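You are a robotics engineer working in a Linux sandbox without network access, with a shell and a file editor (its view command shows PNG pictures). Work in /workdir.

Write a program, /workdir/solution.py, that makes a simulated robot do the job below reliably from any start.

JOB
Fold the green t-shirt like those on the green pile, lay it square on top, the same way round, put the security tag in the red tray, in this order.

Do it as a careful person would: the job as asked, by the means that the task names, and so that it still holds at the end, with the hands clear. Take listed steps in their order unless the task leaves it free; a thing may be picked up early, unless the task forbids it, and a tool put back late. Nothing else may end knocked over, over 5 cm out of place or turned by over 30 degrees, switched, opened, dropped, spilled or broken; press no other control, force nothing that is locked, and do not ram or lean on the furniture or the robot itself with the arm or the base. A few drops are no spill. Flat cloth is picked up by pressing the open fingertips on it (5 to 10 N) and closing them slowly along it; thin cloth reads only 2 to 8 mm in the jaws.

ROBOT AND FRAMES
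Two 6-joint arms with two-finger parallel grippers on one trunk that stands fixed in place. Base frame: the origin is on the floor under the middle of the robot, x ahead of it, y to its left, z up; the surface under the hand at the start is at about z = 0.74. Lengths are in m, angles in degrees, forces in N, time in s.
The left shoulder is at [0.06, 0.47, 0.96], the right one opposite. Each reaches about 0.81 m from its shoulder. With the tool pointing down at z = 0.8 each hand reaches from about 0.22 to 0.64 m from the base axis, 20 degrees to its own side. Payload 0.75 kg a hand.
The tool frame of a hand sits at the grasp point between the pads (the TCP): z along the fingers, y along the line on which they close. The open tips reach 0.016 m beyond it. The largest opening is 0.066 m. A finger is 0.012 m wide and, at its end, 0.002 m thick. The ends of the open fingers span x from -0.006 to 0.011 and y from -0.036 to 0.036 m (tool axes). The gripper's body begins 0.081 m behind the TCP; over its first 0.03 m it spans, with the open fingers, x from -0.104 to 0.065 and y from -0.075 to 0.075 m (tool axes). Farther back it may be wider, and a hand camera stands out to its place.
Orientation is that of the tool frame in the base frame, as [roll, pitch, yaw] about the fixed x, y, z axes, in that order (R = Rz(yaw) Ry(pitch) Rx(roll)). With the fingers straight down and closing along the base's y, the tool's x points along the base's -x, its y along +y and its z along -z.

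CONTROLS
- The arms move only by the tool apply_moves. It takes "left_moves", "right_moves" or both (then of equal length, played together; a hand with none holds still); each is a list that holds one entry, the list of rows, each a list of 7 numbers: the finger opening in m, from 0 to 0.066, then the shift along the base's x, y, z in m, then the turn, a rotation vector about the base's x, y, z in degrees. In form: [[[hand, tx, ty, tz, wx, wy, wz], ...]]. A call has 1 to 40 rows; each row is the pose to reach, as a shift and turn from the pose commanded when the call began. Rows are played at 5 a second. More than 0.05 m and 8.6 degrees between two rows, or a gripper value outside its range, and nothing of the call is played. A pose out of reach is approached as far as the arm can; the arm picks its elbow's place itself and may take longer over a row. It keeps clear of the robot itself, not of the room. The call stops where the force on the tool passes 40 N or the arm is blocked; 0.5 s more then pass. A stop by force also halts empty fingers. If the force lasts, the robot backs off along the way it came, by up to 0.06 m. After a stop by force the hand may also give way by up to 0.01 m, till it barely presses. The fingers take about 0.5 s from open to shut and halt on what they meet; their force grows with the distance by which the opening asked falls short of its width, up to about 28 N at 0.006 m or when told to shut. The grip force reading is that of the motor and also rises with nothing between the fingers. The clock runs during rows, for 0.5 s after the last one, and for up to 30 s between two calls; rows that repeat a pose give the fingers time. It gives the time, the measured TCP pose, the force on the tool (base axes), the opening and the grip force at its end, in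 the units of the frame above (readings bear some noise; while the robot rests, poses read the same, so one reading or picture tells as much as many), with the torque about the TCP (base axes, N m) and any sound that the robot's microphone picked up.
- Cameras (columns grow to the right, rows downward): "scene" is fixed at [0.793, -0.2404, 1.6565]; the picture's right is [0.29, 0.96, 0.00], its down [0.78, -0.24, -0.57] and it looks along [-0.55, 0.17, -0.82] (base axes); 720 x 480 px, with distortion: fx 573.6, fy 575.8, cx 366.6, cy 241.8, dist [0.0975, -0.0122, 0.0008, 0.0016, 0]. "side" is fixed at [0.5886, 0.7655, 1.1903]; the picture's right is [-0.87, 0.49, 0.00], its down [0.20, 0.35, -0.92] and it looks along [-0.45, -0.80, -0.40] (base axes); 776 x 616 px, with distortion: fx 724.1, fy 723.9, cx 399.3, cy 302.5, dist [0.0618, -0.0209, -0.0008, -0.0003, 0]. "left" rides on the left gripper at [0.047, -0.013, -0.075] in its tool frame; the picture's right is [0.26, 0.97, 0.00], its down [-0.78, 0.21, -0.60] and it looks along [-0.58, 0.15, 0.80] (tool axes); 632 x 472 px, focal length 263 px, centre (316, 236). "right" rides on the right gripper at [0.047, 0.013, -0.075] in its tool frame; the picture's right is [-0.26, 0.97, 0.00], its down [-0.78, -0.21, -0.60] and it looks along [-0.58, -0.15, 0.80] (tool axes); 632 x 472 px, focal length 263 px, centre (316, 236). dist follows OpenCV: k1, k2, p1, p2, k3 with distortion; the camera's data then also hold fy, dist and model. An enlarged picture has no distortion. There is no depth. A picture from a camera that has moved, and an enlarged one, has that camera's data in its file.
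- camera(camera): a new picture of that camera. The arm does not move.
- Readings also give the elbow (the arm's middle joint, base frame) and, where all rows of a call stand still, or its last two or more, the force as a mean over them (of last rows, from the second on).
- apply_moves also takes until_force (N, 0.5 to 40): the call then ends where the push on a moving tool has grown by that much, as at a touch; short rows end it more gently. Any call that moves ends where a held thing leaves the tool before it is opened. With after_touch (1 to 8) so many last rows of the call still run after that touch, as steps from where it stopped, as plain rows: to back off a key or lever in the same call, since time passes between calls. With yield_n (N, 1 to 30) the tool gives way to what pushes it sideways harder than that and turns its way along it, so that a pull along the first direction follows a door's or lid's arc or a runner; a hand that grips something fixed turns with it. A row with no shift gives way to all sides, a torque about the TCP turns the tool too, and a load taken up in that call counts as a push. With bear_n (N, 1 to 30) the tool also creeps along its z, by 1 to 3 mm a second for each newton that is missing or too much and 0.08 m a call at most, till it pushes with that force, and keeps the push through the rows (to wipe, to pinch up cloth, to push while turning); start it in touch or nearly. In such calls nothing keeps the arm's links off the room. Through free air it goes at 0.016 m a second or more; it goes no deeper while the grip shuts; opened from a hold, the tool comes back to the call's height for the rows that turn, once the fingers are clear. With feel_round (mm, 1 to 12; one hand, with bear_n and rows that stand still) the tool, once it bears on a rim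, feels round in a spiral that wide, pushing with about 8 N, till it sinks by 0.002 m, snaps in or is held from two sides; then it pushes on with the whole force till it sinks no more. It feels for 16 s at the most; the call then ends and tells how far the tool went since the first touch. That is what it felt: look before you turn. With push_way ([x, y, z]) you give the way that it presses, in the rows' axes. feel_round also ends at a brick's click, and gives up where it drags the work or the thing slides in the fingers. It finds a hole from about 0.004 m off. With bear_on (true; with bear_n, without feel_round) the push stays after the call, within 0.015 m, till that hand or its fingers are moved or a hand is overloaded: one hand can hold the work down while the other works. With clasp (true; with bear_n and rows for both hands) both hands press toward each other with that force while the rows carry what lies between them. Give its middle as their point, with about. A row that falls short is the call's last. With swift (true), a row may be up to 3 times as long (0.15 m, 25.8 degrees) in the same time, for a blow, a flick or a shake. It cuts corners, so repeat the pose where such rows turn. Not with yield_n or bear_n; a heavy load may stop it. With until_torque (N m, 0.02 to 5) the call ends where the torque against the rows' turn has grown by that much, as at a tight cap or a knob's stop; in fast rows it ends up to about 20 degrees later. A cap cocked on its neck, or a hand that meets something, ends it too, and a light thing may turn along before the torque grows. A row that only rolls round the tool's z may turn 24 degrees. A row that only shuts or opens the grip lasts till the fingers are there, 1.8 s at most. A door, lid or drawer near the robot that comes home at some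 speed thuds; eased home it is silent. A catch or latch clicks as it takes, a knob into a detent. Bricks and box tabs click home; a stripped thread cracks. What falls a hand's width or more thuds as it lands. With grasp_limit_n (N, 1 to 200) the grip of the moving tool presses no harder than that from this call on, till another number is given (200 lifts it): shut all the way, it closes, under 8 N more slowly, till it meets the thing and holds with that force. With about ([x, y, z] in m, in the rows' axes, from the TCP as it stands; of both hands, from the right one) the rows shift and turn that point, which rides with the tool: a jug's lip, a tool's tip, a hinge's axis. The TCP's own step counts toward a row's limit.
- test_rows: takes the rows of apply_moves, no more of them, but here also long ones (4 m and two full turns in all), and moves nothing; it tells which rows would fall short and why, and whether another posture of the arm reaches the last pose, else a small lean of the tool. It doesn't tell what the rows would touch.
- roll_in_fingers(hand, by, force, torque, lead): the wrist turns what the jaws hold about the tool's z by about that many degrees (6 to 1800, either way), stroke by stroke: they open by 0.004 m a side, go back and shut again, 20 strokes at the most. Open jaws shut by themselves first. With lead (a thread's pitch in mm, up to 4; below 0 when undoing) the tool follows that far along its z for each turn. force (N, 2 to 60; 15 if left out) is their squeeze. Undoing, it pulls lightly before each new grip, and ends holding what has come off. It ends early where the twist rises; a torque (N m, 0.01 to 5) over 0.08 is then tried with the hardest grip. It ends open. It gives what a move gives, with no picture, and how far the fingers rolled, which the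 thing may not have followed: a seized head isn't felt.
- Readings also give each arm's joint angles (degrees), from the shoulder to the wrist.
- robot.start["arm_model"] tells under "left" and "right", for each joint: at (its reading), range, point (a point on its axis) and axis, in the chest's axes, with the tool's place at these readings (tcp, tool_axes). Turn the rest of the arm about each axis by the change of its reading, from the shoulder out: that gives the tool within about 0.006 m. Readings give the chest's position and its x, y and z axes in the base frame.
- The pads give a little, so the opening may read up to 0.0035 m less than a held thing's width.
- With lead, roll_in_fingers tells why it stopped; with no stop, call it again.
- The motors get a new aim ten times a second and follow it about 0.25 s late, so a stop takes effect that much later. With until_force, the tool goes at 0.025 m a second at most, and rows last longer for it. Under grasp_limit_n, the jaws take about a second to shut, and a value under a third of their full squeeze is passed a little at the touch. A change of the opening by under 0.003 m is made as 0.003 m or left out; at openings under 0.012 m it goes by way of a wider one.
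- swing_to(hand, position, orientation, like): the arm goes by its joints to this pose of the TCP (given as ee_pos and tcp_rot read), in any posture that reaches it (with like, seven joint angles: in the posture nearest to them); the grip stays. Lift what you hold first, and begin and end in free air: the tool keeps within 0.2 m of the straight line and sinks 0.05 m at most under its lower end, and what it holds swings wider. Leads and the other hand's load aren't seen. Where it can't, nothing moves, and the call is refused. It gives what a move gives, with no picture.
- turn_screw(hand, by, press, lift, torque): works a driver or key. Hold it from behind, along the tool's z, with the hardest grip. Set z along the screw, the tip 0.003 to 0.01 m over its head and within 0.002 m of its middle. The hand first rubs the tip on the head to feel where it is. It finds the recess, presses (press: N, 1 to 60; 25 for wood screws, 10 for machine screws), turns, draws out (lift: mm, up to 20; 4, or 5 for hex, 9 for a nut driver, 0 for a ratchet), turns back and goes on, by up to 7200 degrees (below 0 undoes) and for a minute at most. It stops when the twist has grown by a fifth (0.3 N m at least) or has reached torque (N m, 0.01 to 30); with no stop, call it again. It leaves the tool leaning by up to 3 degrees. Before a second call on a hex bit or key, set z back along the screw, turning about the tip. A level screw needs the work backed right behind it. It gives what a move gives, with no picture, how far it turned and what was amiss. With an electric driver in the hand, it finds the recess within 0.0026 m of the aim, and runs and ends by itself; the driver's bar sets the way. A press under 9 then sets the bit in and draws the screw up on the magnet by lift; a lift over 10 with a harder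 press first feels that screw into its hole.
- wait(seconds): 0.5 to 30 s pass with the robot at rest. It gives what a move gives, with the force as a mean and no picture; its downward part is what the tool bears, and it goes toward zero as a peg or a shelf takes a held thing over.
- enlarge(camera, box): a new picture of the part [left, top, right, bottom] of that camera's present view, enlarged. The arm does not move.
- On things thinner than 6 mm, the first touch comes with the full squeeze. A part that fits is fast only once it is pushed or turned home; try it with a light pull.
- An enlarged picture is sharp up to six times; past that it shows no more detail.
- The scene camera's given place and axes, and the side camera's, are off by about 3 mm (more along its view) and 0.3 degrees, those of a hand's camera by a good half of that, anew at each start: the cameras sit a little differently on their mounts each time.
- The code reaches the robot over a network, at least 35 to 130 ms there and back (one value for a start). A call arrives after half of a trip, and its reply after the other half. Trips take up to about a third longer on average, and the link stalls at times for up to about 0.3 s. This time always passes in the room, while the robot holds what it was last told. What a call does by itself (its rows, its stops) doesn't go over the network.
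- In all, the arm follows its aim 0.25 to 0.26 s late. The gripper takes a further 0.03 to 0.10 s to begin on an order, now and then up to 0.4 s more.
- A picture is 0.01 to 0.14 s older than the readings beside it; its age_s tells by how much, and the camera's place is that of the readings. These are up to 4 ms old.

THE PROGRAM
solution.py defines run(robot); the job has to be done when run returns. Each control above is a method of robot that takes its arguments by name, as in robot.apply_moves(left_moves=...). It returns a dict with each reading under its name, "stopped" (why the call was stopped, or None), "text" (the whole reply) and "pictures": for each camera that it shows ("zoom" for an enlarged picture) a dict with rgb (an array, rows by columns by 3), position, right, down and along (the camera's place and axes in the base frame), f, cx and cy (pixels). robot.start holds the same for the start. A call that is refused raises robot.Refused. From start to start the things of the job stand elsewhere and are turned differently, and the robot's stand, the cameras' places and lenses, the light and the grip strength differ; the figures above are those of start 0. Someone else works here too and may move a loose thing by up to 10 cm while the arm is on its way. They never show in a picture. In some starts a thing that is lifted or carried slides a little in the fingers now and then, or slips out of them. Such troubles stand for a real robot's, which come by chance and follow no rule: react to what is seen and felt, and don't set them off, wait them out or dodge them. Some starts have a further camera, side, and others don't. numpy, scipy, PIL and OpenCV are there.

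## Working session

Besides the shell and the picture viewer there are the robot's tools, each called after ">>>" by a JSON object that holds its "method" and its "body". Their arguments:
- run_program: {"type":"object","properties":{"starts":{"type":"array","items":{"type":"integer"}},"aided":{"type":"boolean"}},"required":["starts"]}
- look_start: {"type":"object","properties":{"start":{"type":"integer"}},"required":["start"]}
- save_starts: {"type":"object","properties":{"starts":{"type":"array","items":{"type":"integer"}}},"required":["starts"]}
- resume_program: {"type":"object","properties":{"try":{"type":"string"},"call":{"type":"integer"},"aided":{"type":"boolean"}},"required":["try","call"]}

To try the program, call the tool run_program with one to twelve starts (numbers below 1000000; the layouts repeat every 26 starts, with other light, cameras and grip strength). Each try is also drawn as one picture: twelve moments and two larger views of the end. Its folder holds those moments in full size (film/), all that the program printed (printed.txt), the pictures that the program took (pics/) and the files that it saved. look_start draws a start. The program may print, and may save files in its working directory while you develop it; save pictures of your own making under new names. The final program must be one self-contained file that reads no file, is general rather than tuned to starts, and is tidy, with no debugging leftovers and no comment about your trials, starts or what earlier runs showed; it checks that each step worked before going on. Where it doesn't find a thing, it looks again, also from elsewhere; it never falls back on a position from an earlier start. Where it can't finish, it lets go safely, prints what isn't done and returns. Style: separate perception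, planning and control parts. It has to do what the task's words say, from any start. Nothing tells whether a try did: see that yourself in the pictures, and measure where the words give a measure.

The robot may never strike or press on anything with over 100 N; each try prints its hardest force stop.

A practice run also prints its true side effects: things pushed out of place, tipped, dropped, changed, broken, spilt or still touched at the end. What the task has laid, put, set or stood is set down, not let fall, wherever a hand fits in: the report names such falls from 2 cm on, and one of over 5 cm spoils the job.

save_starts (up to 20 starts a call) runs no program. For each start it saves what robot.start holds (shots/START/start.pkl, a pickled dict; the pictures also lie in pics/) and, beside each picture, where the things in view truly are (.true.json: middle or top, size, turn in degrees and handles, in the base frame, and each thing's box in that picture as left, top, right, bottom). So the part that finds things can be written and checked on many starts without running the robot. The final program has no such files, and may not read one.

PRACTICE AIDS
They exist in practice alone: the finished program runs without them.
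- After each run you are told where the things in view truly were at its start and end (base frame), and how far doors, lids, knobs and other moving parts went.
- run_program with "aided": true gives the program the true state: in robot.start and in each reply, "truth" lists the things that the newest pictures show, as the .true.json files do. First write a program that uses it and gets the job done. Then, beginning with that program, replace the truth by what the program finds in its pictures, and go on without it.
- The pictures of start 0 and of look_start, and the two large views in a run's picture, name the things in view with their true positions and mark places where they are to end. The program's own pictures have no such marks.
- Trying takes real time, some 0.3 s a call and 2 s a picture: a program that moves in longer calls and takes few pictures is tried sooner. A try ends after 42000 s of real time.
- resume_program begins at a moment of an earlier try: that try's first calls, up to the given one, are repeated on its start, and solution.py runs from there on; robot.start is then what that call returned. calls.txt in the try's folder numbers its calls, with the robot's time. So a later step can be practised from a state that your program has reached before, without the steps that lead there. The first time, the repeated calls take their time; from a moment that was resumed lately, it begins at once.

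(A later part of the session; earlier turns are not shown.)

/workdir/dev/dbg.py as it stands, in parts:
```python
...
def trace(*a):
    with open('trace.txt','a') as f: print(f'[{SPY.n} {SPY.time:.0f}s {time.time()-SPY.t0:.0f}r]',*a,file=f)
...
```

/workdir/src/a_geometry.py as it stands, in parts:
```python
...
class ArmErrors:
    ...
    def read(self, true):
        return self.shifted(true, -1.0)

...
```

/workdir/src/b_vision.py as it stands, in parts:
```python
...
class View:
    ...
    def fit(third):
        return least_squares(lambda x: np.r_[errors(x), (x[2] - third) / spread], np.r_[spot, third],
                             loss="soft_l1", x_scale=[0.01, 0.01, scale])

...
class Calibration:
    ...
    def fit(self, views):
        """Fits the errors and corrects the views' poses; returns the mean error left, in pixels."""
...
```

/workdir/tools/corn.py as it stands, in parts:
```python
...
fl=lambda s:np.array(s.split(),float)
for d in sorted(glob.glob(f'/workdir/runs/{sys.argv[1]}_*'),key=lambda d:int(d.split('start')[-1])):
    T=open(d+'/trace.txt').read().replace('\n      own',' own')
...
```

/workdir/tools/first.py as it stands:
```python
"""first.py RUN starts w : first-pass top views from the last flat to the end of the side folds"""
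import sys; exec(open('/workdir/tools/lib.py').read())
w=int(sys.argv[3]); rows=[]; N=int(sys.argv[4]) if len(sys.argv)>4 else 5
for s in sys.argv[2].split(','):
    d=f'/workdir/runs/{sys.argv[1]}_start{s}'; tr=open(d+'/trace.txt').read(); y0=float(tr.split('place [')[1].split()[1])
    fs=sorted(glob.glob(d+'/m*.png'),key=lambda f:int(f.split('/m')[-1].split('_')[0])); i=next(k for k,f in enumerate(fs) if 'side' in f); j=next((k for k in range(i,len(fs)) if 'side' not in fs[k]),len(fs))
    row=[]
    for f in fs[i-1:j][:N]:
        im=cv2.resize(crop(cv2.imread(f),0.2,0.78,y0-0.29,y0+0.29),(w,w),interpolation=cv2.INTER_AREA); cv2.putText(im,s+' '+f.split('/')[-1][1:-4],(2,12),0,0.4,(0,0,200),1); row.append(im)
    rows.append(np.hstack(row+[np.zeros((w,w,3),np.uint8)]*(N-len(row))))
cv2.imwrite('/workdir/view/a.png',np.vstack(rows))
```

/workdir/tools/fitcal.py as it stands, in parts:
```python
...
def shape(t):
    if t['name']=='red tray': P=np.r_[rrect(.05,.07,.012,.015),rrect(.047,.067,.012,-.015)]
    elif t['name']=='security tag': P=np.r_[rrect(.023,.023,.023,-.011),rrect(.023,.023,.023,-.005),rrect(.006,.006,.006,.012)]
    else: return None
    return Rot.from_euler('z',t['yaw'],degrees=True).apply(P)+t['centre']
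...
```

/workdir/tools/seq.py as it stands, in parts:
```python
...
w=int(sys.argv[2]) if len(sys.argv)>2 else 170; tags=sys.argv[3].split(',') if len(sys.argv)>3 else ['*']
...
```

```bash
cd /workdir; python3 tools/corn.py 031 | while read l; do s=${l%% *}; echo "$(grep -m1 variant runs/031_start$s/trace.txt | awk '{print $NF}') $l" | sed -E 's/hands [^ ]+ [^ ]+ //'; done; for d in runs/031_*; do echo "${d##*start} $(grep -m1 -h ' strip ' $d/trace.txt | cut -d']' -f3)"; done; grep -h STOP runs/031*/trace.txt | cut -c1-200; python3 tools/first.py 031 260,284,263,280,270,271 250 7
```

```text
B 260 strip -388,-2 -395,18 pack 227,183 -58,18 -65,-56 hang 149,55,45 153,-67,67 n 166,1,1 laid 19,102 10,-74 n [118, -20]
C 263 strip -393,-10 -397,7 pack 222,182 -73,2 -58,-37 hang 134,28,47 138,-61,73 n 181,-7,3 laid 45,74 6,-86 n [120, 8]
B 264 strip -376,19 -396,7 pack 206,189 -64,-10 -92,-11 hang 147,16,39 137,-60,8 n 163,-11,-1 laid 67,44 75,-65 n [104, -17]
C 265 strip -393,-5 -378,6 pack 217,189 -75,11 -54,-30 hang 148,43,32 137,-54,52 n 172,-3,10 laid 64,59 48,-61 n [111, -17]
B 268 strip -381,-10 -378,1 pack 216,183 -99,16 -45,-60 hang 138,26,27 150,-61,89 n 163,1,11 laid 64,58 -10,-59 n [109, 6]
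A 270 strip -402,-36 -410,71 pack 221,169 -72,0 -62,-55 hang 150,-1,53 103,-91,72 n 171,-25,6 laid 32,15 -14,-84 n [104, -12]
D 271 strip -404,-59 -401,73 pack 222,175 -59,57 -63,-61 hang 145,37,60 121,-92,94 n 162,-25,22 laid 42,41 -6,-83 n [95, -23]
B 272 strip -314,-94 -345,95 pack 248,187 -31,100 0,-59 hang 124,76,50 147,-119,119 n 181,-41,15 laid 40,81 -75,-116 n [105, -37]
D 276 strip -367,-95 -399,63 pack 226,165 -70,82 -46,-49 hang 125,67,52 152,-33,67 n 168,12,12 laid 38,93 7,-38 n [103, 13]
C 280 strip -387,2 -384,13 pack 221,188 -31,0 -63,-18 hang 131,12,59 153,-60,68 n 175,-47,1 laid 12,59 7,-77 n [105, -24]
A 281 strip -415,-81 -416,65 pack 242,166 -96,64 -69,-67 hang 124,89,57 133,-95,81 n 158,3,11 laid 6,108 -2,-112 n [108, 24]
B 284 strip -380,1 -384,-3 pack 222,183 -51,-11 -42,-40 hang 140,44,39 155,-58,92 n 180,-4,7 laid 45,67 -45,-81 n [114, -2]
260  [0.151 0.151 0.158 0.167 0.172 0.179 0.182 0.177 0.162
263  [0.173 0.173 0.167 0.169 0.175 0.173 0.169 0.173 0.157
264  [0.177 0.183 0.179 0.181 0.186 0.193 0.183 0.173 0.15 
265  [0.173 0.18  0.177 0.177 0.179 0.177 0.173 0.173 0.155
268  [0.177 0.166 0.171 0.171 0.175 0.167 0.163 0.158 0.135
270  [0.164 0.162 0.158 0.158 0.156 0.146 0.14  0.14  0.138
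271  [0.171 0.159 0.153 0.145 0.139 0.131 0.121 0.123 0.135
272  [0.158 0.161 0.167 0.171 0.177 0.174 0.167 0.165 0.156
276  [0.16  0.151 0.149 0.142 0.135 0.135 0.133 0.135 0.151
280  [0.174 0.171 0.178 0.181 0.185 0.184 0.173 0.157 0.139
281  [0.168 0.165 0.158 0.158 0.159 0.158 0.158 0.153 0.144
284  [0.171 0.171 0.17  0.172 0.178 0.175 0.169 0.171 0.148
[177 278s 1693r] STOP apply_moves stopped in row 5 (left hand): the force on the tool passed its limit at 40 N (the readings are from after the stop); the commanded pose is now the measured one
[225 376s 2061r] STOP apply_moves stopped in row 5 (right hand): the held thing left the tool; the commanded pose is now the measured one
[239 397s 2230r] STOP apply_moves stopped in row 5 (left hand): the held thing left the tool; the commanded pose is now the measured one
[206 328s 2141r] STOP apply_moves stopped in row 5 (right hand): the held thing left the tool; the commanded pose is now the measured one
```

View /workdir/view/a.png

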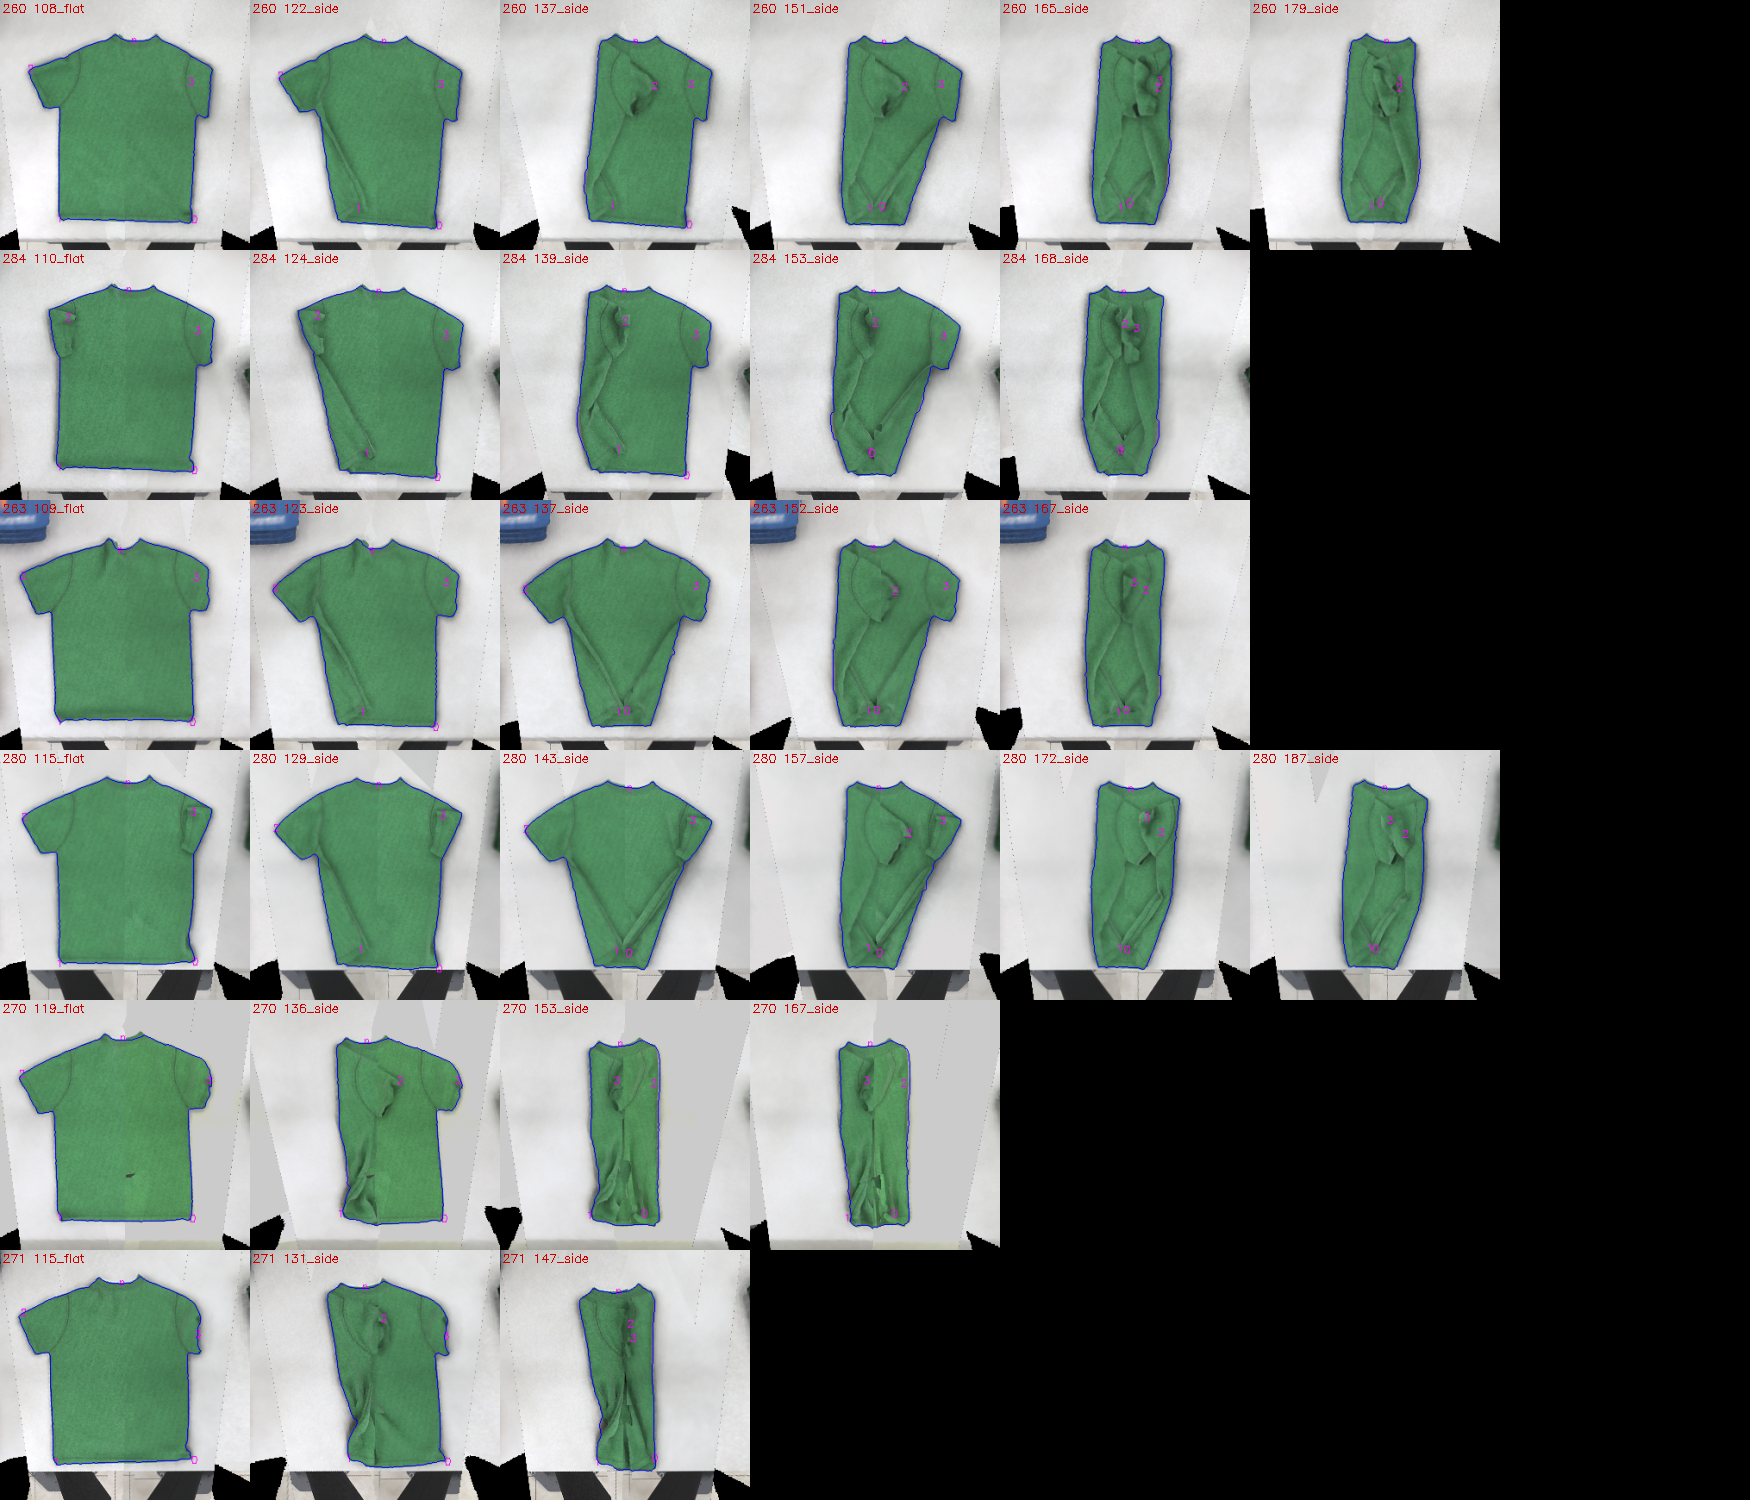

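```bash
cd /workdir && cat tools/onpile.py tools/hemview.py tools/sides.py | cut -c1-260; python3 tools/onpile.py 031 ends 330
```

```text
"""onpile.py run[,run] [which: first|last|all] [w]: the laid shirt in the true pile frame"""
import sys,re; exec(open('/workdir/tools/lib.py').read())
which=sys.argv[2] if len(sys.argv)>2 else 'first'; w=int(sys.argv[3]) if len(sys.argv)>3 else 300; ims=[];lab=[]
for d in sum([bystart(f'/workdir/runs/{r}'+('' if 'start' in r else '_*')) for r in sys.argv[1].split(',')],[]):
    J=[(int(m[0]),[float(x) for x in m[2].split()],m[1]) for m in re.findall(r'\[(\d+) [^\]]*\] JUDGE (\w+) pile \[([^\]]*)\]',open(d+'/trace.txt').read())]
    fs=sorted(glob.glob(d+'/m*_onpile.pkl')); tk=[f for f in fs if min(J,key=lambda j:abs(j[0]-int(f.split('/')[-1][1:4])))[2]=='tuck']; fs={'tuck':fs[:1]+tk[-1:]+fs[-1:],'first':fs[:1],'last':fs[-1:],'ends':fs[:1]+fs[1:][-1:],'all':fs}[which]
    for f in fs:
        n=int(f.split('/')[-1][1:4]); views,t=load_shot(f); fr=np.array(min(J,key=lambda j:abs(j[0]-n))[1])
        g=(np.indices((w,w)).transpose(1,2,0)-w/2)*-0.34/w; P=np.dstack([placed(g,fr),np.full((w,w),PILE_TOP+0.02)])
        def merit(v):
            c=v.sample((~v.hidden).astype(np.uint8),P); return c.mean()**3*((v.pose.p[2]-PILE_TOP)/np.linalg.norm(v.pose.p-at(fr,PILE_TOP)))**3
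        v=max(views,key=merit); im=bgr(v.sample(v.image,P,cv2.INTER_LINEAR)).copy(); q=lambda p:tuple(int(round(x)) for x in (w/2-np.array(p)[::-1]*w/0.34))
        cv2.polylines(im,[np.array([q(p) for p in rectangle(*PILE_SIZE)])],True,(0,0,255),1)
        if t:
            for i,c in enumerate(t['own_corners']+[t['neck']]): cv2.putText(im,'0123n'[i],np.array(q(seen_from(c[:2],fr)))+[-4,4],0,0.45,(255,0,255),1)
        ims.append(im); lab.append(d.split('start')[-1]+' '+str(n))
save(ims,lab,min(len(ims),1800//w),w)
"""hemview.py RUN w: the hem in the last three side shots with true corners"""
import sys; exec(open('/workdir/tools/lib.py').read())
w=int(sys.argv[2]); ims=[];lab=[]
for d in sum([bystart(f'/workdir/runs/{r}'+('' if 'start' in r else '_*')) for r in sys.argv[1].split(',')],[]):
    for f in sorted(glob.glob(d+'/m*_side.pkl'))[-int(sys.argv[3]):]:
        views,t=load_shot(f); c=np.mean(np.array(t['own_corners'])[:2,:2],0); c=[c[0]+0.05,t['neck'][1]]; h=int(w*0.6)
        g=(np.indices((h,w)).transpose(1,2,0)-[h/2,w/2])*-0.34/w; Pp=np.dstack([g+c,np.full((h,w),0.747)])
        v=max(views,key=lambda v:v.sample((~v.hidden).astype(np.uint8),Pp).mean()**8*((v.pose.p[2]-0.74)/np.linalg.norm(v.pose.p-at(c,0.74)))**3)
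        im=v.sample(v.image,Pp,cv2.INTER_CUBIC); gl=np.median(im[v.sample(v.classes,Pp)==GREEN][:,1]); im=bgr((im/gl)**2*0.6).copy()
        for i,p in enumerate(t['own_corners'][:2]): cv2.circle(im,(int(w/2-(p[1]-c[1])*w/0.34),int(h/2-(p[0]-c[0])*w/0.34)),3,(255,0,255),1)
        ims.append(im); lab.append(d.split('start')[-1]+' '+f[-12:-9])
save(ims,lab,min(len(ims),1800//w),w)
"""sides.py RUN w k: oblique views of the finished stack"""
import sys; exec(open('/workdir/tools/lib.py').read())
w=int(sys.argv[2]); ims=[];lab=[]
for d in sum([bystart(f'/workdir/runs/{r}'+('' if 'start' in r else '_*')) for r in sys.argv[1].split(',')],[]):
    opts=[]
    for f in sorted(glob.glob(d+'/pics/*t.png'))[-22:]:
        n=int(f.split('/')[-1][:3]); v=load_pics(d,n,n)[0]; B=blobs(closed(v.classes==GREEN,2),1200)
        if not B or B[0][:3].any() or B[0][:,:3].any() or B[0][:,-3:].any(): continue
        px_=np.argwhere(B[0]); c=px_.mean(0); ray=unit(v.rays(c[::-1].copy())[0]); ring=grown(B[0],10)&~grown(B[0],6)
        opts.append((abs(ray[2])+2*(v.image.max(2)[ring]<0.35).mean(),ray[1],f,px_,n))
    for sgn in (1,-1):
        o=[x for x in opts if x[1]*sgn>0.1]
        if not o: ims.append(np.zeros((w,w,3),np.uint8)); lab.append(''); continue
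        _,_,f,px_,n=min(o,key=lambda x:x[0]); c=((px_.min(0)+px_.max(0))//2); r=int(np.ptp(px_,axis=0).max()*0.6); im=cv2.copyMakeBorder(cv2.imread(f),r,r,r,r,0)[c[0]:c[0]+2*r,c[1]:c[1]+2*r]
        ims.append((255*(cv2.resize(im,(w,w),interpolation=cv2.INTER_CUBIC)[::-1,::-1]/255.)**0.7).astype(np.uint8)); lab.append(d.split('start')[-1]+' '+str(n))
save(ims,lab,min(len(ims),1800//w),w)
```

View /workdir/view/a.png

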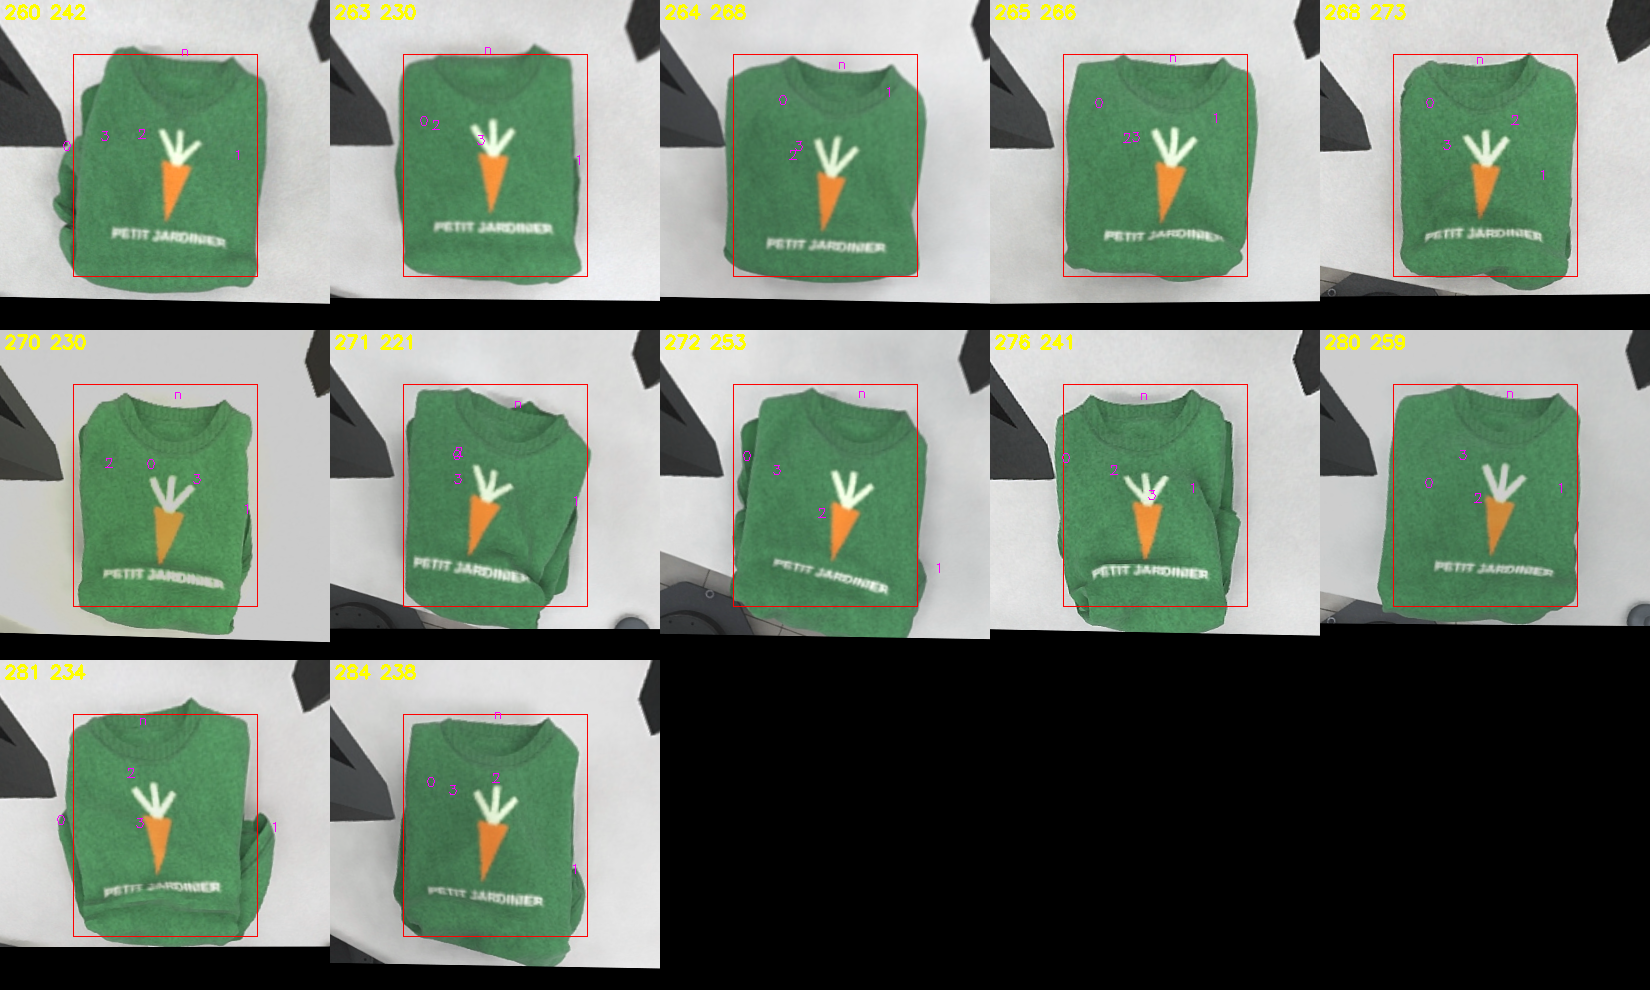

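```bash
cd /workdir && for d in runs/031_*; do grep -B3 -A1 STOP $d/trace.txt | grep -v '^      own' | sed "s/^/${d##*start} /" | cut -c1-170; done; for v in 013 020 021 022 024; do echo "-- $v"; grep -h -A9 "def lay(\|def drape_path\|def laying\|def drape(" old/src$v/c_plan.py | grep -v '"""' | cut -c1-190 | head -10; done; ls dev; ls runs | cut -d_ -f1 | uniq -c | tr -s ' \n' ' '
```

```text
264 [171 270s 1661r] fit [ 0.696 -0.023  0.092]
264 [171 270s 1661r] strip [ 0.696 -0.027 -1.368] [0.177 0.181 0.179 0.183 0.187 0.185 0.177 0.169 0.151]
264 [174 273s 1664r] pinch left [0.282 0.044 0.74 ] -91 30 right [ 0.282 -0.073  0.74 ] 89 30
264 [177 278s 1693r] STOP apply_moves stopped in row 5 (left hand): the force on the tool passed its limit at 40 N (the readings are from after the stop); the commanded p
264 [177 278s 1693r] missed l[0.277 0.045 0.746] w8.0/1 Fz1.4 r[ 0.285 -0.07   0.748] w8.7/2 Fz2.6 
265 [219 367s 1994r]   true [('securi', [0.287, -0.53, 0.751], -161.0), ('folded', [0.413, -0.168, 0.792], -78.0), ('red tr', [0.333, 0.393, 0.755], -90.0), ('folded', [0
265 [219 367s 1994r] box [  0.388   0.149 -37.   ] [0.217 0.189]
265 [222 371s 1997r] pinch left [0.507 0.15  0.74 ] -127 25 right [0.415 0.039 0.74 ] 53 25
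265 [225 376s 2061r] STOP apply_moves stopped in row 5 (right hand): the held thing left the tool; the commanded pose is now the measured one
265 [225 376s 2061r] missed l[0.508 0.15  0.752] w10.4/4 Fz3.0 r[0.416 0.046 0.755] w14.3/0 Fz2.7 
265 --
265 [233 384s 2102r] box [  0.391   0.154 -41.   ] [0.218 0.186]
265 [236 388s 2105r] pinch left [0.509 0.148 0.74 ] -131 25 right [0.417 0.038 0.74 ] 49 25
265 [239 397s 2230r] STOP apply_moves stopped in row 5 (left hand): the held thing left the tool; the commanded pose is now the measured one
265 [239 397s 2230r] missed l[0.51  0.149 0.75 ] w13.9/2 Fz0.3 r[0.415 0.046 0.753] w10.3/2 Fz4.3 
281 [200 318s 2076r]   true [('securi', [0.278, -0.426, 0.751], -153.0), ('red tr', [0.333, 0.393, 0.755], -90.0), ('folded', [0.398, -0.173, 0.792], -78.0), ('folded', [
281 [200 318s 2076r] box [  0.387   0.147 -37.   ] [0.242 0.166]
281 [203 322s 2079r] pinch left [0.503 0.136 0.74 ] -127 30 right [0.437 0.03  0.74 ] 53 30
281 [206 328s 2141r] STOP apply_moves stopped in row 5 (right hand): the held thing left the tool; the commanded pose is now the measured one
281 [206 328s 2141r] missed l[0.502 0.134 0.753] w10.9/5 Fz3.6 r[0.435 0.035 0.752] w13.6/1 Fz1.7 
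-- 013
-- 020
-- 021
-- 022
    def lay(self, pile):
        low, end = TABLE_Z + self.length + 0.005, PILE_SIZE[0] / 2 - self.length - 0.003
        return self.holds([(pile, *stage) for stage in (
            (FOOT, low, 90), (0.05, low - 0.005, 110), (-0.03, PILE_TOP + 0.1, 125),
            (end + 0.012, PILE_TOP + 0.04, 160), (end, PILE_TOP + 0.012, 180))])


def collar_offset(top, pile):
    return seen_from(placed([PILE_SIZE[0] / 2, 0.0], top), pile)[1]
-- 024
    def lay(self, pile):
        touch, end = PILE_TOP + self.length - 0.015, PILE_SIZE[0] / 2 - self.length - 0.002
        return self.holds([(pile, *stage) for stage in (
            (0.1, touch, 90), (0.045, touch - 0.03, 110), (-0.03, PILE_TOP + 0.105, 125),
            (end + 0.012, PILE_TOP + 0.04, 160), (end, PILE_TOP + 0.012, 180))])


def collar_offset(top, pile):
    return seen_from(placed([PILE_SIZE[0] / 2, 0.0], top), pile)[1]
base0.py
dbg.py
e6.py
e7.py
e8.py
force.py
hooks.py
resume.py
state.py
t1.py
t2.py
top.py
v21.py
v22.py
x1.py
 1 004 6 005 12 006 4 007 8 008 10 009 12 010 12 011 1 012 12 013 1 014 1 015 1 016 1 017 1 018 12 019 12 020 12 021 12 022 12 023 12 024 1 025 12 026 2 027 12 028 12 029 12 030 12 031 
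```

```bash
cd /workdir && cat dev/v22.py | cut -c1-200 | head -30; for d in runs/02[0-8]_* runs/030_*; do grep -B1 -A1 'STOP.*force' $d/trace.txt | grep -v '^      own' | sed "s/^/${d##*/} /" | cut -c1-170; done; echo; cat runs/02[0-8]_*/trace.txt runs/03*/trace.txt | grep -A1 "left the tool" | grep -c missed; cat runs/02[0-8]_*/trace.txt runs/03*/trace.txt | grep -c '== drape'
```

```text
_drape=Job.drape
def _many(J,T):
    pile=J.pile; L=T.length; P=PILE_TOP; low=TABLE_Z+L+0.005; end=PILE_SIZE[0]/2-L-0.003
    tail=[(end+0.012,P+0.04,160),(end,P+0.014,180)]
    base=[(FOOT,T.high,90),(FOOT,low,90),(0.05,low-0.005,110),(-0.03,P+0.1,125)]
    V={'base':(base,0.12),
       'higher':([(FOOT,T.high,90),(0.14,P+L-0.025,90),(0.05,P+L-0.045,110),(-0.03,P+0.115,125)],0.12),
       'ontop':([(0.125,T.high,90),(0.115,P+L-0.01,90),(0.04,P+L-0.035,110),(-0.04,P+0.125,125)],0.12),
       'slack':([s+(0.0,0.014) for s in base],0.12),
       'toe':([s+(0.0,0.006,25.0) for s in base],0.12),
       'ahead':([(s[0]+0.025*(i<2),*s[1:],28.0) for i,s in enumerate(base)],0.12),
       'fast':([(FOOT,T.high,90),(0.1,P+L-0.03,100),(0.0,P+0.12,120)],0.245)}
    names=list(V); k=layout()%len(names)
    for name in names[k:]+names[:k]:
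        st,speed=V[name]; st=[(pile,*s) for s in st+tail]
        J.hands.carry(T.holds(st[:1]),0.12); J.hands.settle(HANDS,0.004); a=peek(J)
        J.hands.carry(T.holds(st[1:]),speed); trace('LAY',dict(name=name,hang=a,laid=peek(J)))
        J.hands.carry(T.holds([(pile,*s) for s in ((-0.07,P+0.08,150),(0.0,P+0.17,120),(0.1,T.high,90))]),0.16)
    J.hands.carry(T.holds([(pile,FOOT,T.high,90)]),0.12); _drape(J,T)
Job.drape=_many
020_start34 [248 408s 1888r] approached tag [ 0.34   0.023 -4.219]
020_start34 [252 412s 1911r] STOP apply_moves stopped in row 1 (left hand): the force on the tool passed its limit at 40 N (the readings are from after the stop); the com
020_start34 [252 412s 1911r] LETGO at 40 N (the readings are from after the stop); the commanded pose is now the measured one
021_start59 [276 442s 1815r] approached tag [ 0.293 -0.489 -0.421]
021_start59 [279 446s 1816r] STOP apply_moves stopped in row 2 (right hand): the force on the tool passed its limit at 41 N (the readings are from after the stop); the co
021_start59 [279 446s 1816r] LETGO at 41 N (the readings are from after the stop); the commanded pose is now the measured one
021_start59 --
021_start59 [299 476s 1835r] approached tag [ 0.293 -0.489  5.554]
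021_start59 [301 478s 1836r] STOP apply_moves stopped in row 2 (right hand): the force on the tool passed its limit at 44 N (the readings are from after the stop); the co
021_start59 [301 478s 1836r] LETGO at 44 N (the readings are from after the stop); the commanded pose is now the measured one
021_start59 --
021_start59 [321 508s 1855r] approached tag [ 0.293 -0.489 -0.395]
021_start59 [324 511s 1856r] STOP apply_moves stopped in row 2 (right hand): the force on the tool passed its limit at 43 N (the readings are from after the stop); the co
021_start59 [324 511s 1856r] LETGO at 43 N (the readings are from after the stop); the commanded pose is now the measured one
021_start59 --
021_start59 [344 541s 1875r] approached tag [ 0.293 -0.489  6.026]
021_start59 [347 544s 1877r] STOP apply_moves stopped in row 2 (right hand): the force on the tool passed its limit at 40 N (the readings are from after the stop); the co
021_start59 [347 544s 1877r] LETGO at 40 N (the readings are from after the stop); the commanded pose is now the measured one
021_start59 --
021_start59 [367 574s 1896r] approached tag [ 0.294 -0.488 -9.739]
021_start59 [371 578s 1898r] STOP apply_moves stopped in row 1 (right hand): the force on the tool passed its limit at 47 N (the readings are from after the stop); the co
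021_start59 [371 578s 1898r] LETGO at 47 N (the readings are from after the stop); the commanded pose is now the measured one
021_start59 --
021_start59 [391 608s 1917r] approached tag [ 0.293 -0.489  6.172]
021_start59 [393 610s 1918r] STOP apply_moves stopped in row 2 (right hand): the force on the tool passed its limit at 44 N (the readings are from after the stop); the co
021_start59 [393 610s 1918r] LETGO at 44 N (the readings are from after the stop); the commanded pose is now the measured one
021_start69 [156 255s 1103r] pinch left [0.289 0.057 0.74 ] -89 20 right [ 0.282 -0.084  0.74 ] 91 20
021_start69 [157 257s 1112r] STOP apply_moves stopped in row 4 (right hand): the force on the tool passed its limit at 47 N (the readings are from after the stop) (hand o
021_start69 [157 257s 1112r] LETGO e from after the stop) (hand on the other arm); the commanded pose is now the measured one
024_start147 [268 425s 2841r] pinch left [0.282 0.307 0.74 ] -100 5 right [ 0.282 -0.237  0.74 ] 80 5
024_start147 [269 427s 2842r] STOP apply_moves stopped in row 4 (left hand): the force on the tool passed its limit at 50 N (the readings are from after the stop); the co
024_start147 [269 427s 2842r] LETGO at 50 N (the readings are from after the stop); the commanded pose is now the measured one
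024_start147 --
024_start147 [387 637s 4131r] strip [ 0.727 -0.03  -0.387] [0.174 0.171 0.171 0.173 0.178 0.179 0.179 0.175 0.173]
024_start147 [388 641s 4132r] STOP apply_moves stopped in row 9 (right hand): the force on the tool passed its limit at 40 N (the readings are from after the stop) (hand 
024_start147 [388 641s 4132r] LETGO e from after the stop) (hand on the other arm); the commanded pose is now the measured one
026_start157 [371 607s 4513r] pinch left [0.278 0.055 0.74 ] -88 30 right [ 0.279 -0.064  0.74 ] 92 30
026_start157 [372 609s 4516r] STOP apply_moves stopped in row 4 (left hand): the force on the tool passed its limit at 40 N (the readings are from after the stop); the co
026_start157 [372 609s 4516r] LETGO at 40 N (the readings are from after the stop); the commanded pose is now the measured one
026_start175 [166 288s 2532r] pinch left [0.28  0.076 0.74 ] -91 30 right [ 0.27  -0.043  0.74 ] 89 30
026_start175 [167 290s 2545r] STOP apply_moves stopped in row 4 (left hand): the force on the tool passed its limit at 44 N (the readings are from after the stop); the co
026_start175 [167 290s 2545r] LETGO at 44 N (the readings are from after the stop); the commanded pose is now the measured one
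028_start183 [256 408s 3772r] slide [ 0.28  -0.406] [ 0.55  -0.117] 0.765
028_start183 [259 417s 3792r] STOP apply_moves stopped in row 19 (right hand): the force on the tool passed its limit at 47 N (the readings are from after the stop); the 
028_start183 [259 417s 3792r] LETGO at 47 N (the readings are from after the stop); the commanded pose is now the measured one
028_start183 --
028_start183 [267 425s 3835r] slide [ 0.538 -0.596] [0.54  0.043] 0.765
028_start183 [270 436s 3924r] STOP apply_moves stopped in row 23 (right hand): the force on the tool passed its limit at 40 N (the readings are from after the stop); the 
028_start183 [270 436s 3924r] LETGO at 40 N (the readings are from after the stop); the commanded pose is now the measured one
030_start239 [162 250s 1855r] STOP apply_moves stopped in row 1 (right hand): the force on the tool passed its limit at 56 N (the readings are from after the stop); the c
030_start239 [162 250s 1855r] LETGO at 56 N (the readings are from after the stop); the commanded pose is now the measured one

5
92grep: runs/025_start0/trace.txt: No such file or directory
grep: runs/027_start157/trace.txt: No such file or directory
grep: runs/027_start162/trace.txt: No such file or directory
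```

```bash
cd /workdir && python3 - <<'E'
import glob,ast,re,collections,numpy as np
S=collections.defaultdict(list)
for d in sorted(glob.glob('runs/02[12]_*')):
    T=open(d+'/trace.txt').read(); L=[ast.literal_eval(m) for m in re.findall(r'LAY (\{.*\})',T)]
    if not L: continue
    print(d[5:].replace('_start',':'),' '.join(f"{l['name'][:3]}{l['laid']['own'][0][1]},{l['laid']['own'][1][1]}" for l in L))
    for l in L: S[d[5:8]+l['name']].append([l['laid']['own'][0][0],l['laid']['own'][1][0],max(l['laid']['own'][0][1],-l['laid']['own'][1][1]),*l['laid']['neck'][:2]])
for k,v in S.items(): v=np.array(v); print(k,len(v),v.mean(0).round(),v.std(0).round()[2:],(v[:,2]>95).sum())
E
```

```text
022:78 sla76,-87 toe84,-69 ahe99,-94 fas105,-100 bas103,-115 hig103,-109 ont102,-107
022:82 sla69,-40 toe76,-97 ahe73,-107 fas69,-115 bas71,-101 hig49,-117 ont73,-100
022:83 sla110,-55 toe117,-67 ahe102,-71 fas91,-62 bas98,-75 hig96,-70 ont91,-69
022:84 sla97,-75 toe77,-104 ahe83,-105 fas90,-105 bas74,-106 hig79,-101 ont86,-87
022:87 sla109,-110 toe104,-111 ahe98,-101 fas90,-102 bas97,-109 hig93,-110 ont95,-99
022:88 sla46,-82 toe80,-87 ahe61,-85 fas75,-72 bas72,-73 hig67,-66 ont70,-76
022:89 sla63,-33 toe67,-59 ahe54,-46 fas58,-59 bas63,-58 hig64,-70 ont66,-56
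022:91 sla110,-81 toe117,-64 ahe116,-80 fas109,-95 bas104,-81 hig107,-82 ont123,-77
022:92 sla85,-90 toe93,-104 ahe95,-105 fas100,-112 bas98,-113 hig90,-112 ont104,-104
022:94 sla73,-70 toe91,-88 ahe96,-80 fas95,-80 bas94,-89 hig94,-92 ont106,-77
022:96 sla39,-103 toe48,-111 ahe43,-99 fas45,-108 bas44,-114 hig39,-114 ont35,-111
022:97 sla66,-51 toe42,-74 ahe66,-75 fas74,-70 bas79,-74 hig69,-76 ont72,-71
022slack 12 [69. 63. 88. 90. 14.] [17. 10. 19.] 5
022toe 12 [80. 69. 97. 98.  7.] [16.  8. 16.] 7
022ahead 12 [82. 67. 95. 95.  3.] [16. 10. 18.] 9
022fast 12 [ 81.  70.  96. 100.   7.] [17.  9. 16.] 7
022base 12 [ 84.  73.  97. 100.   8.] [16.  9. 16.] 8
022higher 12 [ 85.  69.  98. 101.   4.] [17.  9. 15.] 8
022ontop 12 [65. 63. 95. 97. 12.] [16. 11. 17.] 7
```

```bash
cd /workdir && python3 tools/first.py 031 272,264,268 220 8
```

```text
(no output)
```

View /workdir/view/a.png

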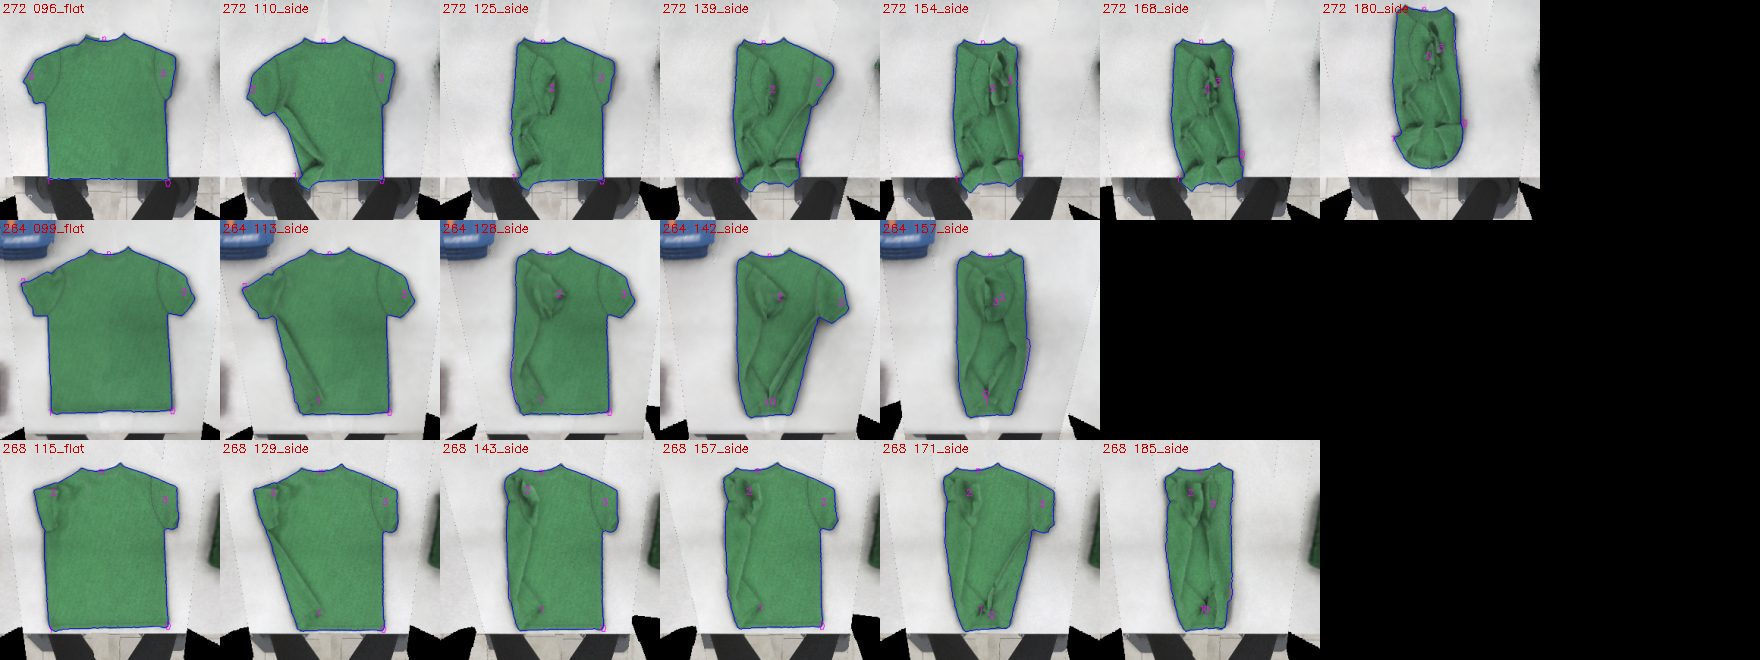

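```bash
cd /workdir && cat > tools/twist.py <<'E'
"""twist.py RUN: corners and neck in the package's box after the half fold and after each slide (x toward the crease)"""
import sys,re,glob,ast,numpy as np
def sf(p,f):
    c,s=np.cos(np.radians(f[2])),np.sin(np.radians(f[2])); d=np.array(p[:2])-f[:2]; return np.round(1000*np.array([c*d[0]+s*d[1],-s*d[0]+c*d[1]])).astype(int)
fl=lambda s:np.array(s.split(),float)
for d in sorted(glob.glob(f'/workdir/runs/{sys.argv[1]}_*'),key=lambda d:int(d.split('start')[-1])):
    T=open(d+'/trace.txt').read().replace('\n      own',' own')
    if '== drape' not in T: continue
    v=re.search(r'variant (\S+)',T); t=T.split('== drape')[0].rsplit('== half',1)[1]; out=[]
    for m in re.finditer(r'seen .* own (\[.*?\]) (\[.*?\]).* neck (\[.*?\]).*\n(?:.*fit.*\n)*.*box \[(.*?)\] \[(.*?)\]',t):
        f=fl(m[4]); q=[sf(ast.literal_eval(m[i]),f) for i in (1,2,3)]
        if q[2][0]>0: q=[-x for x in q]
        out.append(f'{f[2]:.0f}: {q[0][1]},{q[1][1]} n{q[2][1]}')
    print(d.split('start')[-1],v and v[1],' | '.join(out))
E
python3 tools/twist.py 031
```

```text
260 B -7: 9,-62 n-8 | 0: 21,-52 n8 | -42: 18,-56 n4
263 C -4: 0,-38 n-7 | -7: 0,-37 n-8 | -32: 2,-37 n-4
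264 B -5: -13,-19 n-6 | 0: -12,-15 n-2 | -35: -10,-11 n3
265 C -4: 5,-30 n-16 | -2: 11,-27 n-11 | -37: 11,-30 n-9
268 B 4: 19,-50 n6 | -1: 16,-53 n4 | -35: 15,-60 n2 | -36: 16,-60 n3
270 A 4: -4,-61 n-10 | 2: -5,-61 n-11 | -47: 0,-55 n-4
271 D 10: 61,-56 n12 | 1: 57,-58 n10 | -43: 55,-63 n6 | -43: 57,-61 n2
272 B 3: 94,-64 n-10 | -12: 88,-68 n-23 | -35: 101,-55 n-12 | -34: 100,-59 n-13
276 D 1: 84,-52 n-4 | -3: 81,-52 n-5 | -43: 82,-49 n-2
280 C -3: 1,-20 n-18 | 3: -4,-25 n-22 | -46: -5,-24 n-21 | -35: 0,-18 n-13
281 A 6: 85,-51 n13 | 3: 81,-56 n8 | -67: 61,-71 n-1 | -37: 64,-67 n2
284 B -2: -9,-36 n-3 | -9: -8,-36 n-4 | -35: -11,-40 n-5
```

```bash
cd /workdir && cat > tools/half.py <<'E'
"""half.py RUN: hem corners relative to the hands' middle in the half fold"""
import sys,re,glob,ast,numpy as np
fl=lambda s:np.array(s.split(),float)
for d in sorted(glob.glob(f'/workdir/runs/{sys.argv[1]}_*'),key=lambda d:int(d.split('start')[-1])):
    T=open(d+'/trace.txt').read().replace('\n      own',' own')
    if '== turn' not in T: continue
    v=re.search(r'variant (\S+)',T); t=T.split('== turn')[0].rsplit('== half',1)[1]; out=[]
    for m in list(re.finditer(r'(pinched True|carried|seen) l\[(.*?)\] w([\d.]+).* r\[(.*?)\] w([\d.]+).* own (\[.*?\]) (\[.*?\]).* neck (\[.*?\])',t))[-3:]:
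        if m[1]!='seen': l,r=fl(m[2]),fl(m[4]); mid=np.r_[(l+r)[:2]/2,0.74]
        q=[np.round(1000*(np.array(ast.literal_eval(m[i]))-mid)).astype(int) for i in (7,6)]
        out.append((f'span {1000*(l[1]-r[1]):.0f} w {m[3]},{m[5]} ' if 'pin' in m[1] else '')+f'L{q[0][0]},{q[0][1]},{q[0][2]} R{q[1][0]},{q[1][1]},{q[1][2]}')
    print(d.split('start')[-1],v and v[1],' | '.join(out))
E
python3 tools/half.py 031 | grep ' [BC] '; python3 tools/seq.py 031_start260,031_start263,031_start264,031_start268 420 half > /dev/null; python3 - <<'E'
import cv2,numpy as np
a=cv2.imread('/workdir/view/a.png'); n=a.shape[0]//420
cv2.imwrite('/workdir/view/a.png',np.hstack([cv2.resize((255*(a[i*420+20:i*420+260,90:330]/200.).clip(0,1)**1.3).astype(np.uint8),(400,400),interpolation=cv2.INTER_CUBIC) for i in range(n)]))
E
```

```text
260 B span 127 w 1.5,1.5 L16,11,10 R26,-2,16 | L-3,51,7 R-12,-19,16 | L-6,51,10 R-14,-19,17
263 C span 119 w 2.4,3.2 L10,7,16 R14,-10,15 | L-6,40,8 R-6,-5,24 | L-11,40,10 R-2,1,24
264 B span 116 w 1.6,3.5 L7,6,13 R27,19,27 | L23,10,43 R6,7,4 | L33,8,4 R3,6,4
265 C span 115 w 2.5,2.3 L29,6,19 R13,-1,26 | L-6,26,13 R15,-8,10 | L-11,26,16 R11,-10,4
268 B span 105 w 1.9,3.0 L33,8,25 R31,-1,39 | L-15,49,7 R27,-32,34 | L-21,50,10 R39,-16,10
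272 B span 118 w 1.3,2.2 L28,102,2 R73,-92,7 | L-51,57,30 R-27,-100,4 | L-60,58,30 R-31,-99,2
280 C span 107 w 2.7,2.1 L26,6,23 R23,-6,28 | L-3,24,10 R-23,5,16 | L-6,26,10 R-28,5,17
284 B span 107 w 1.8,2.1 L24,-2,14 R27,5,27 | L-18,39,20 R-16,11,18 | L-24,39,23 R-20,12,21
```

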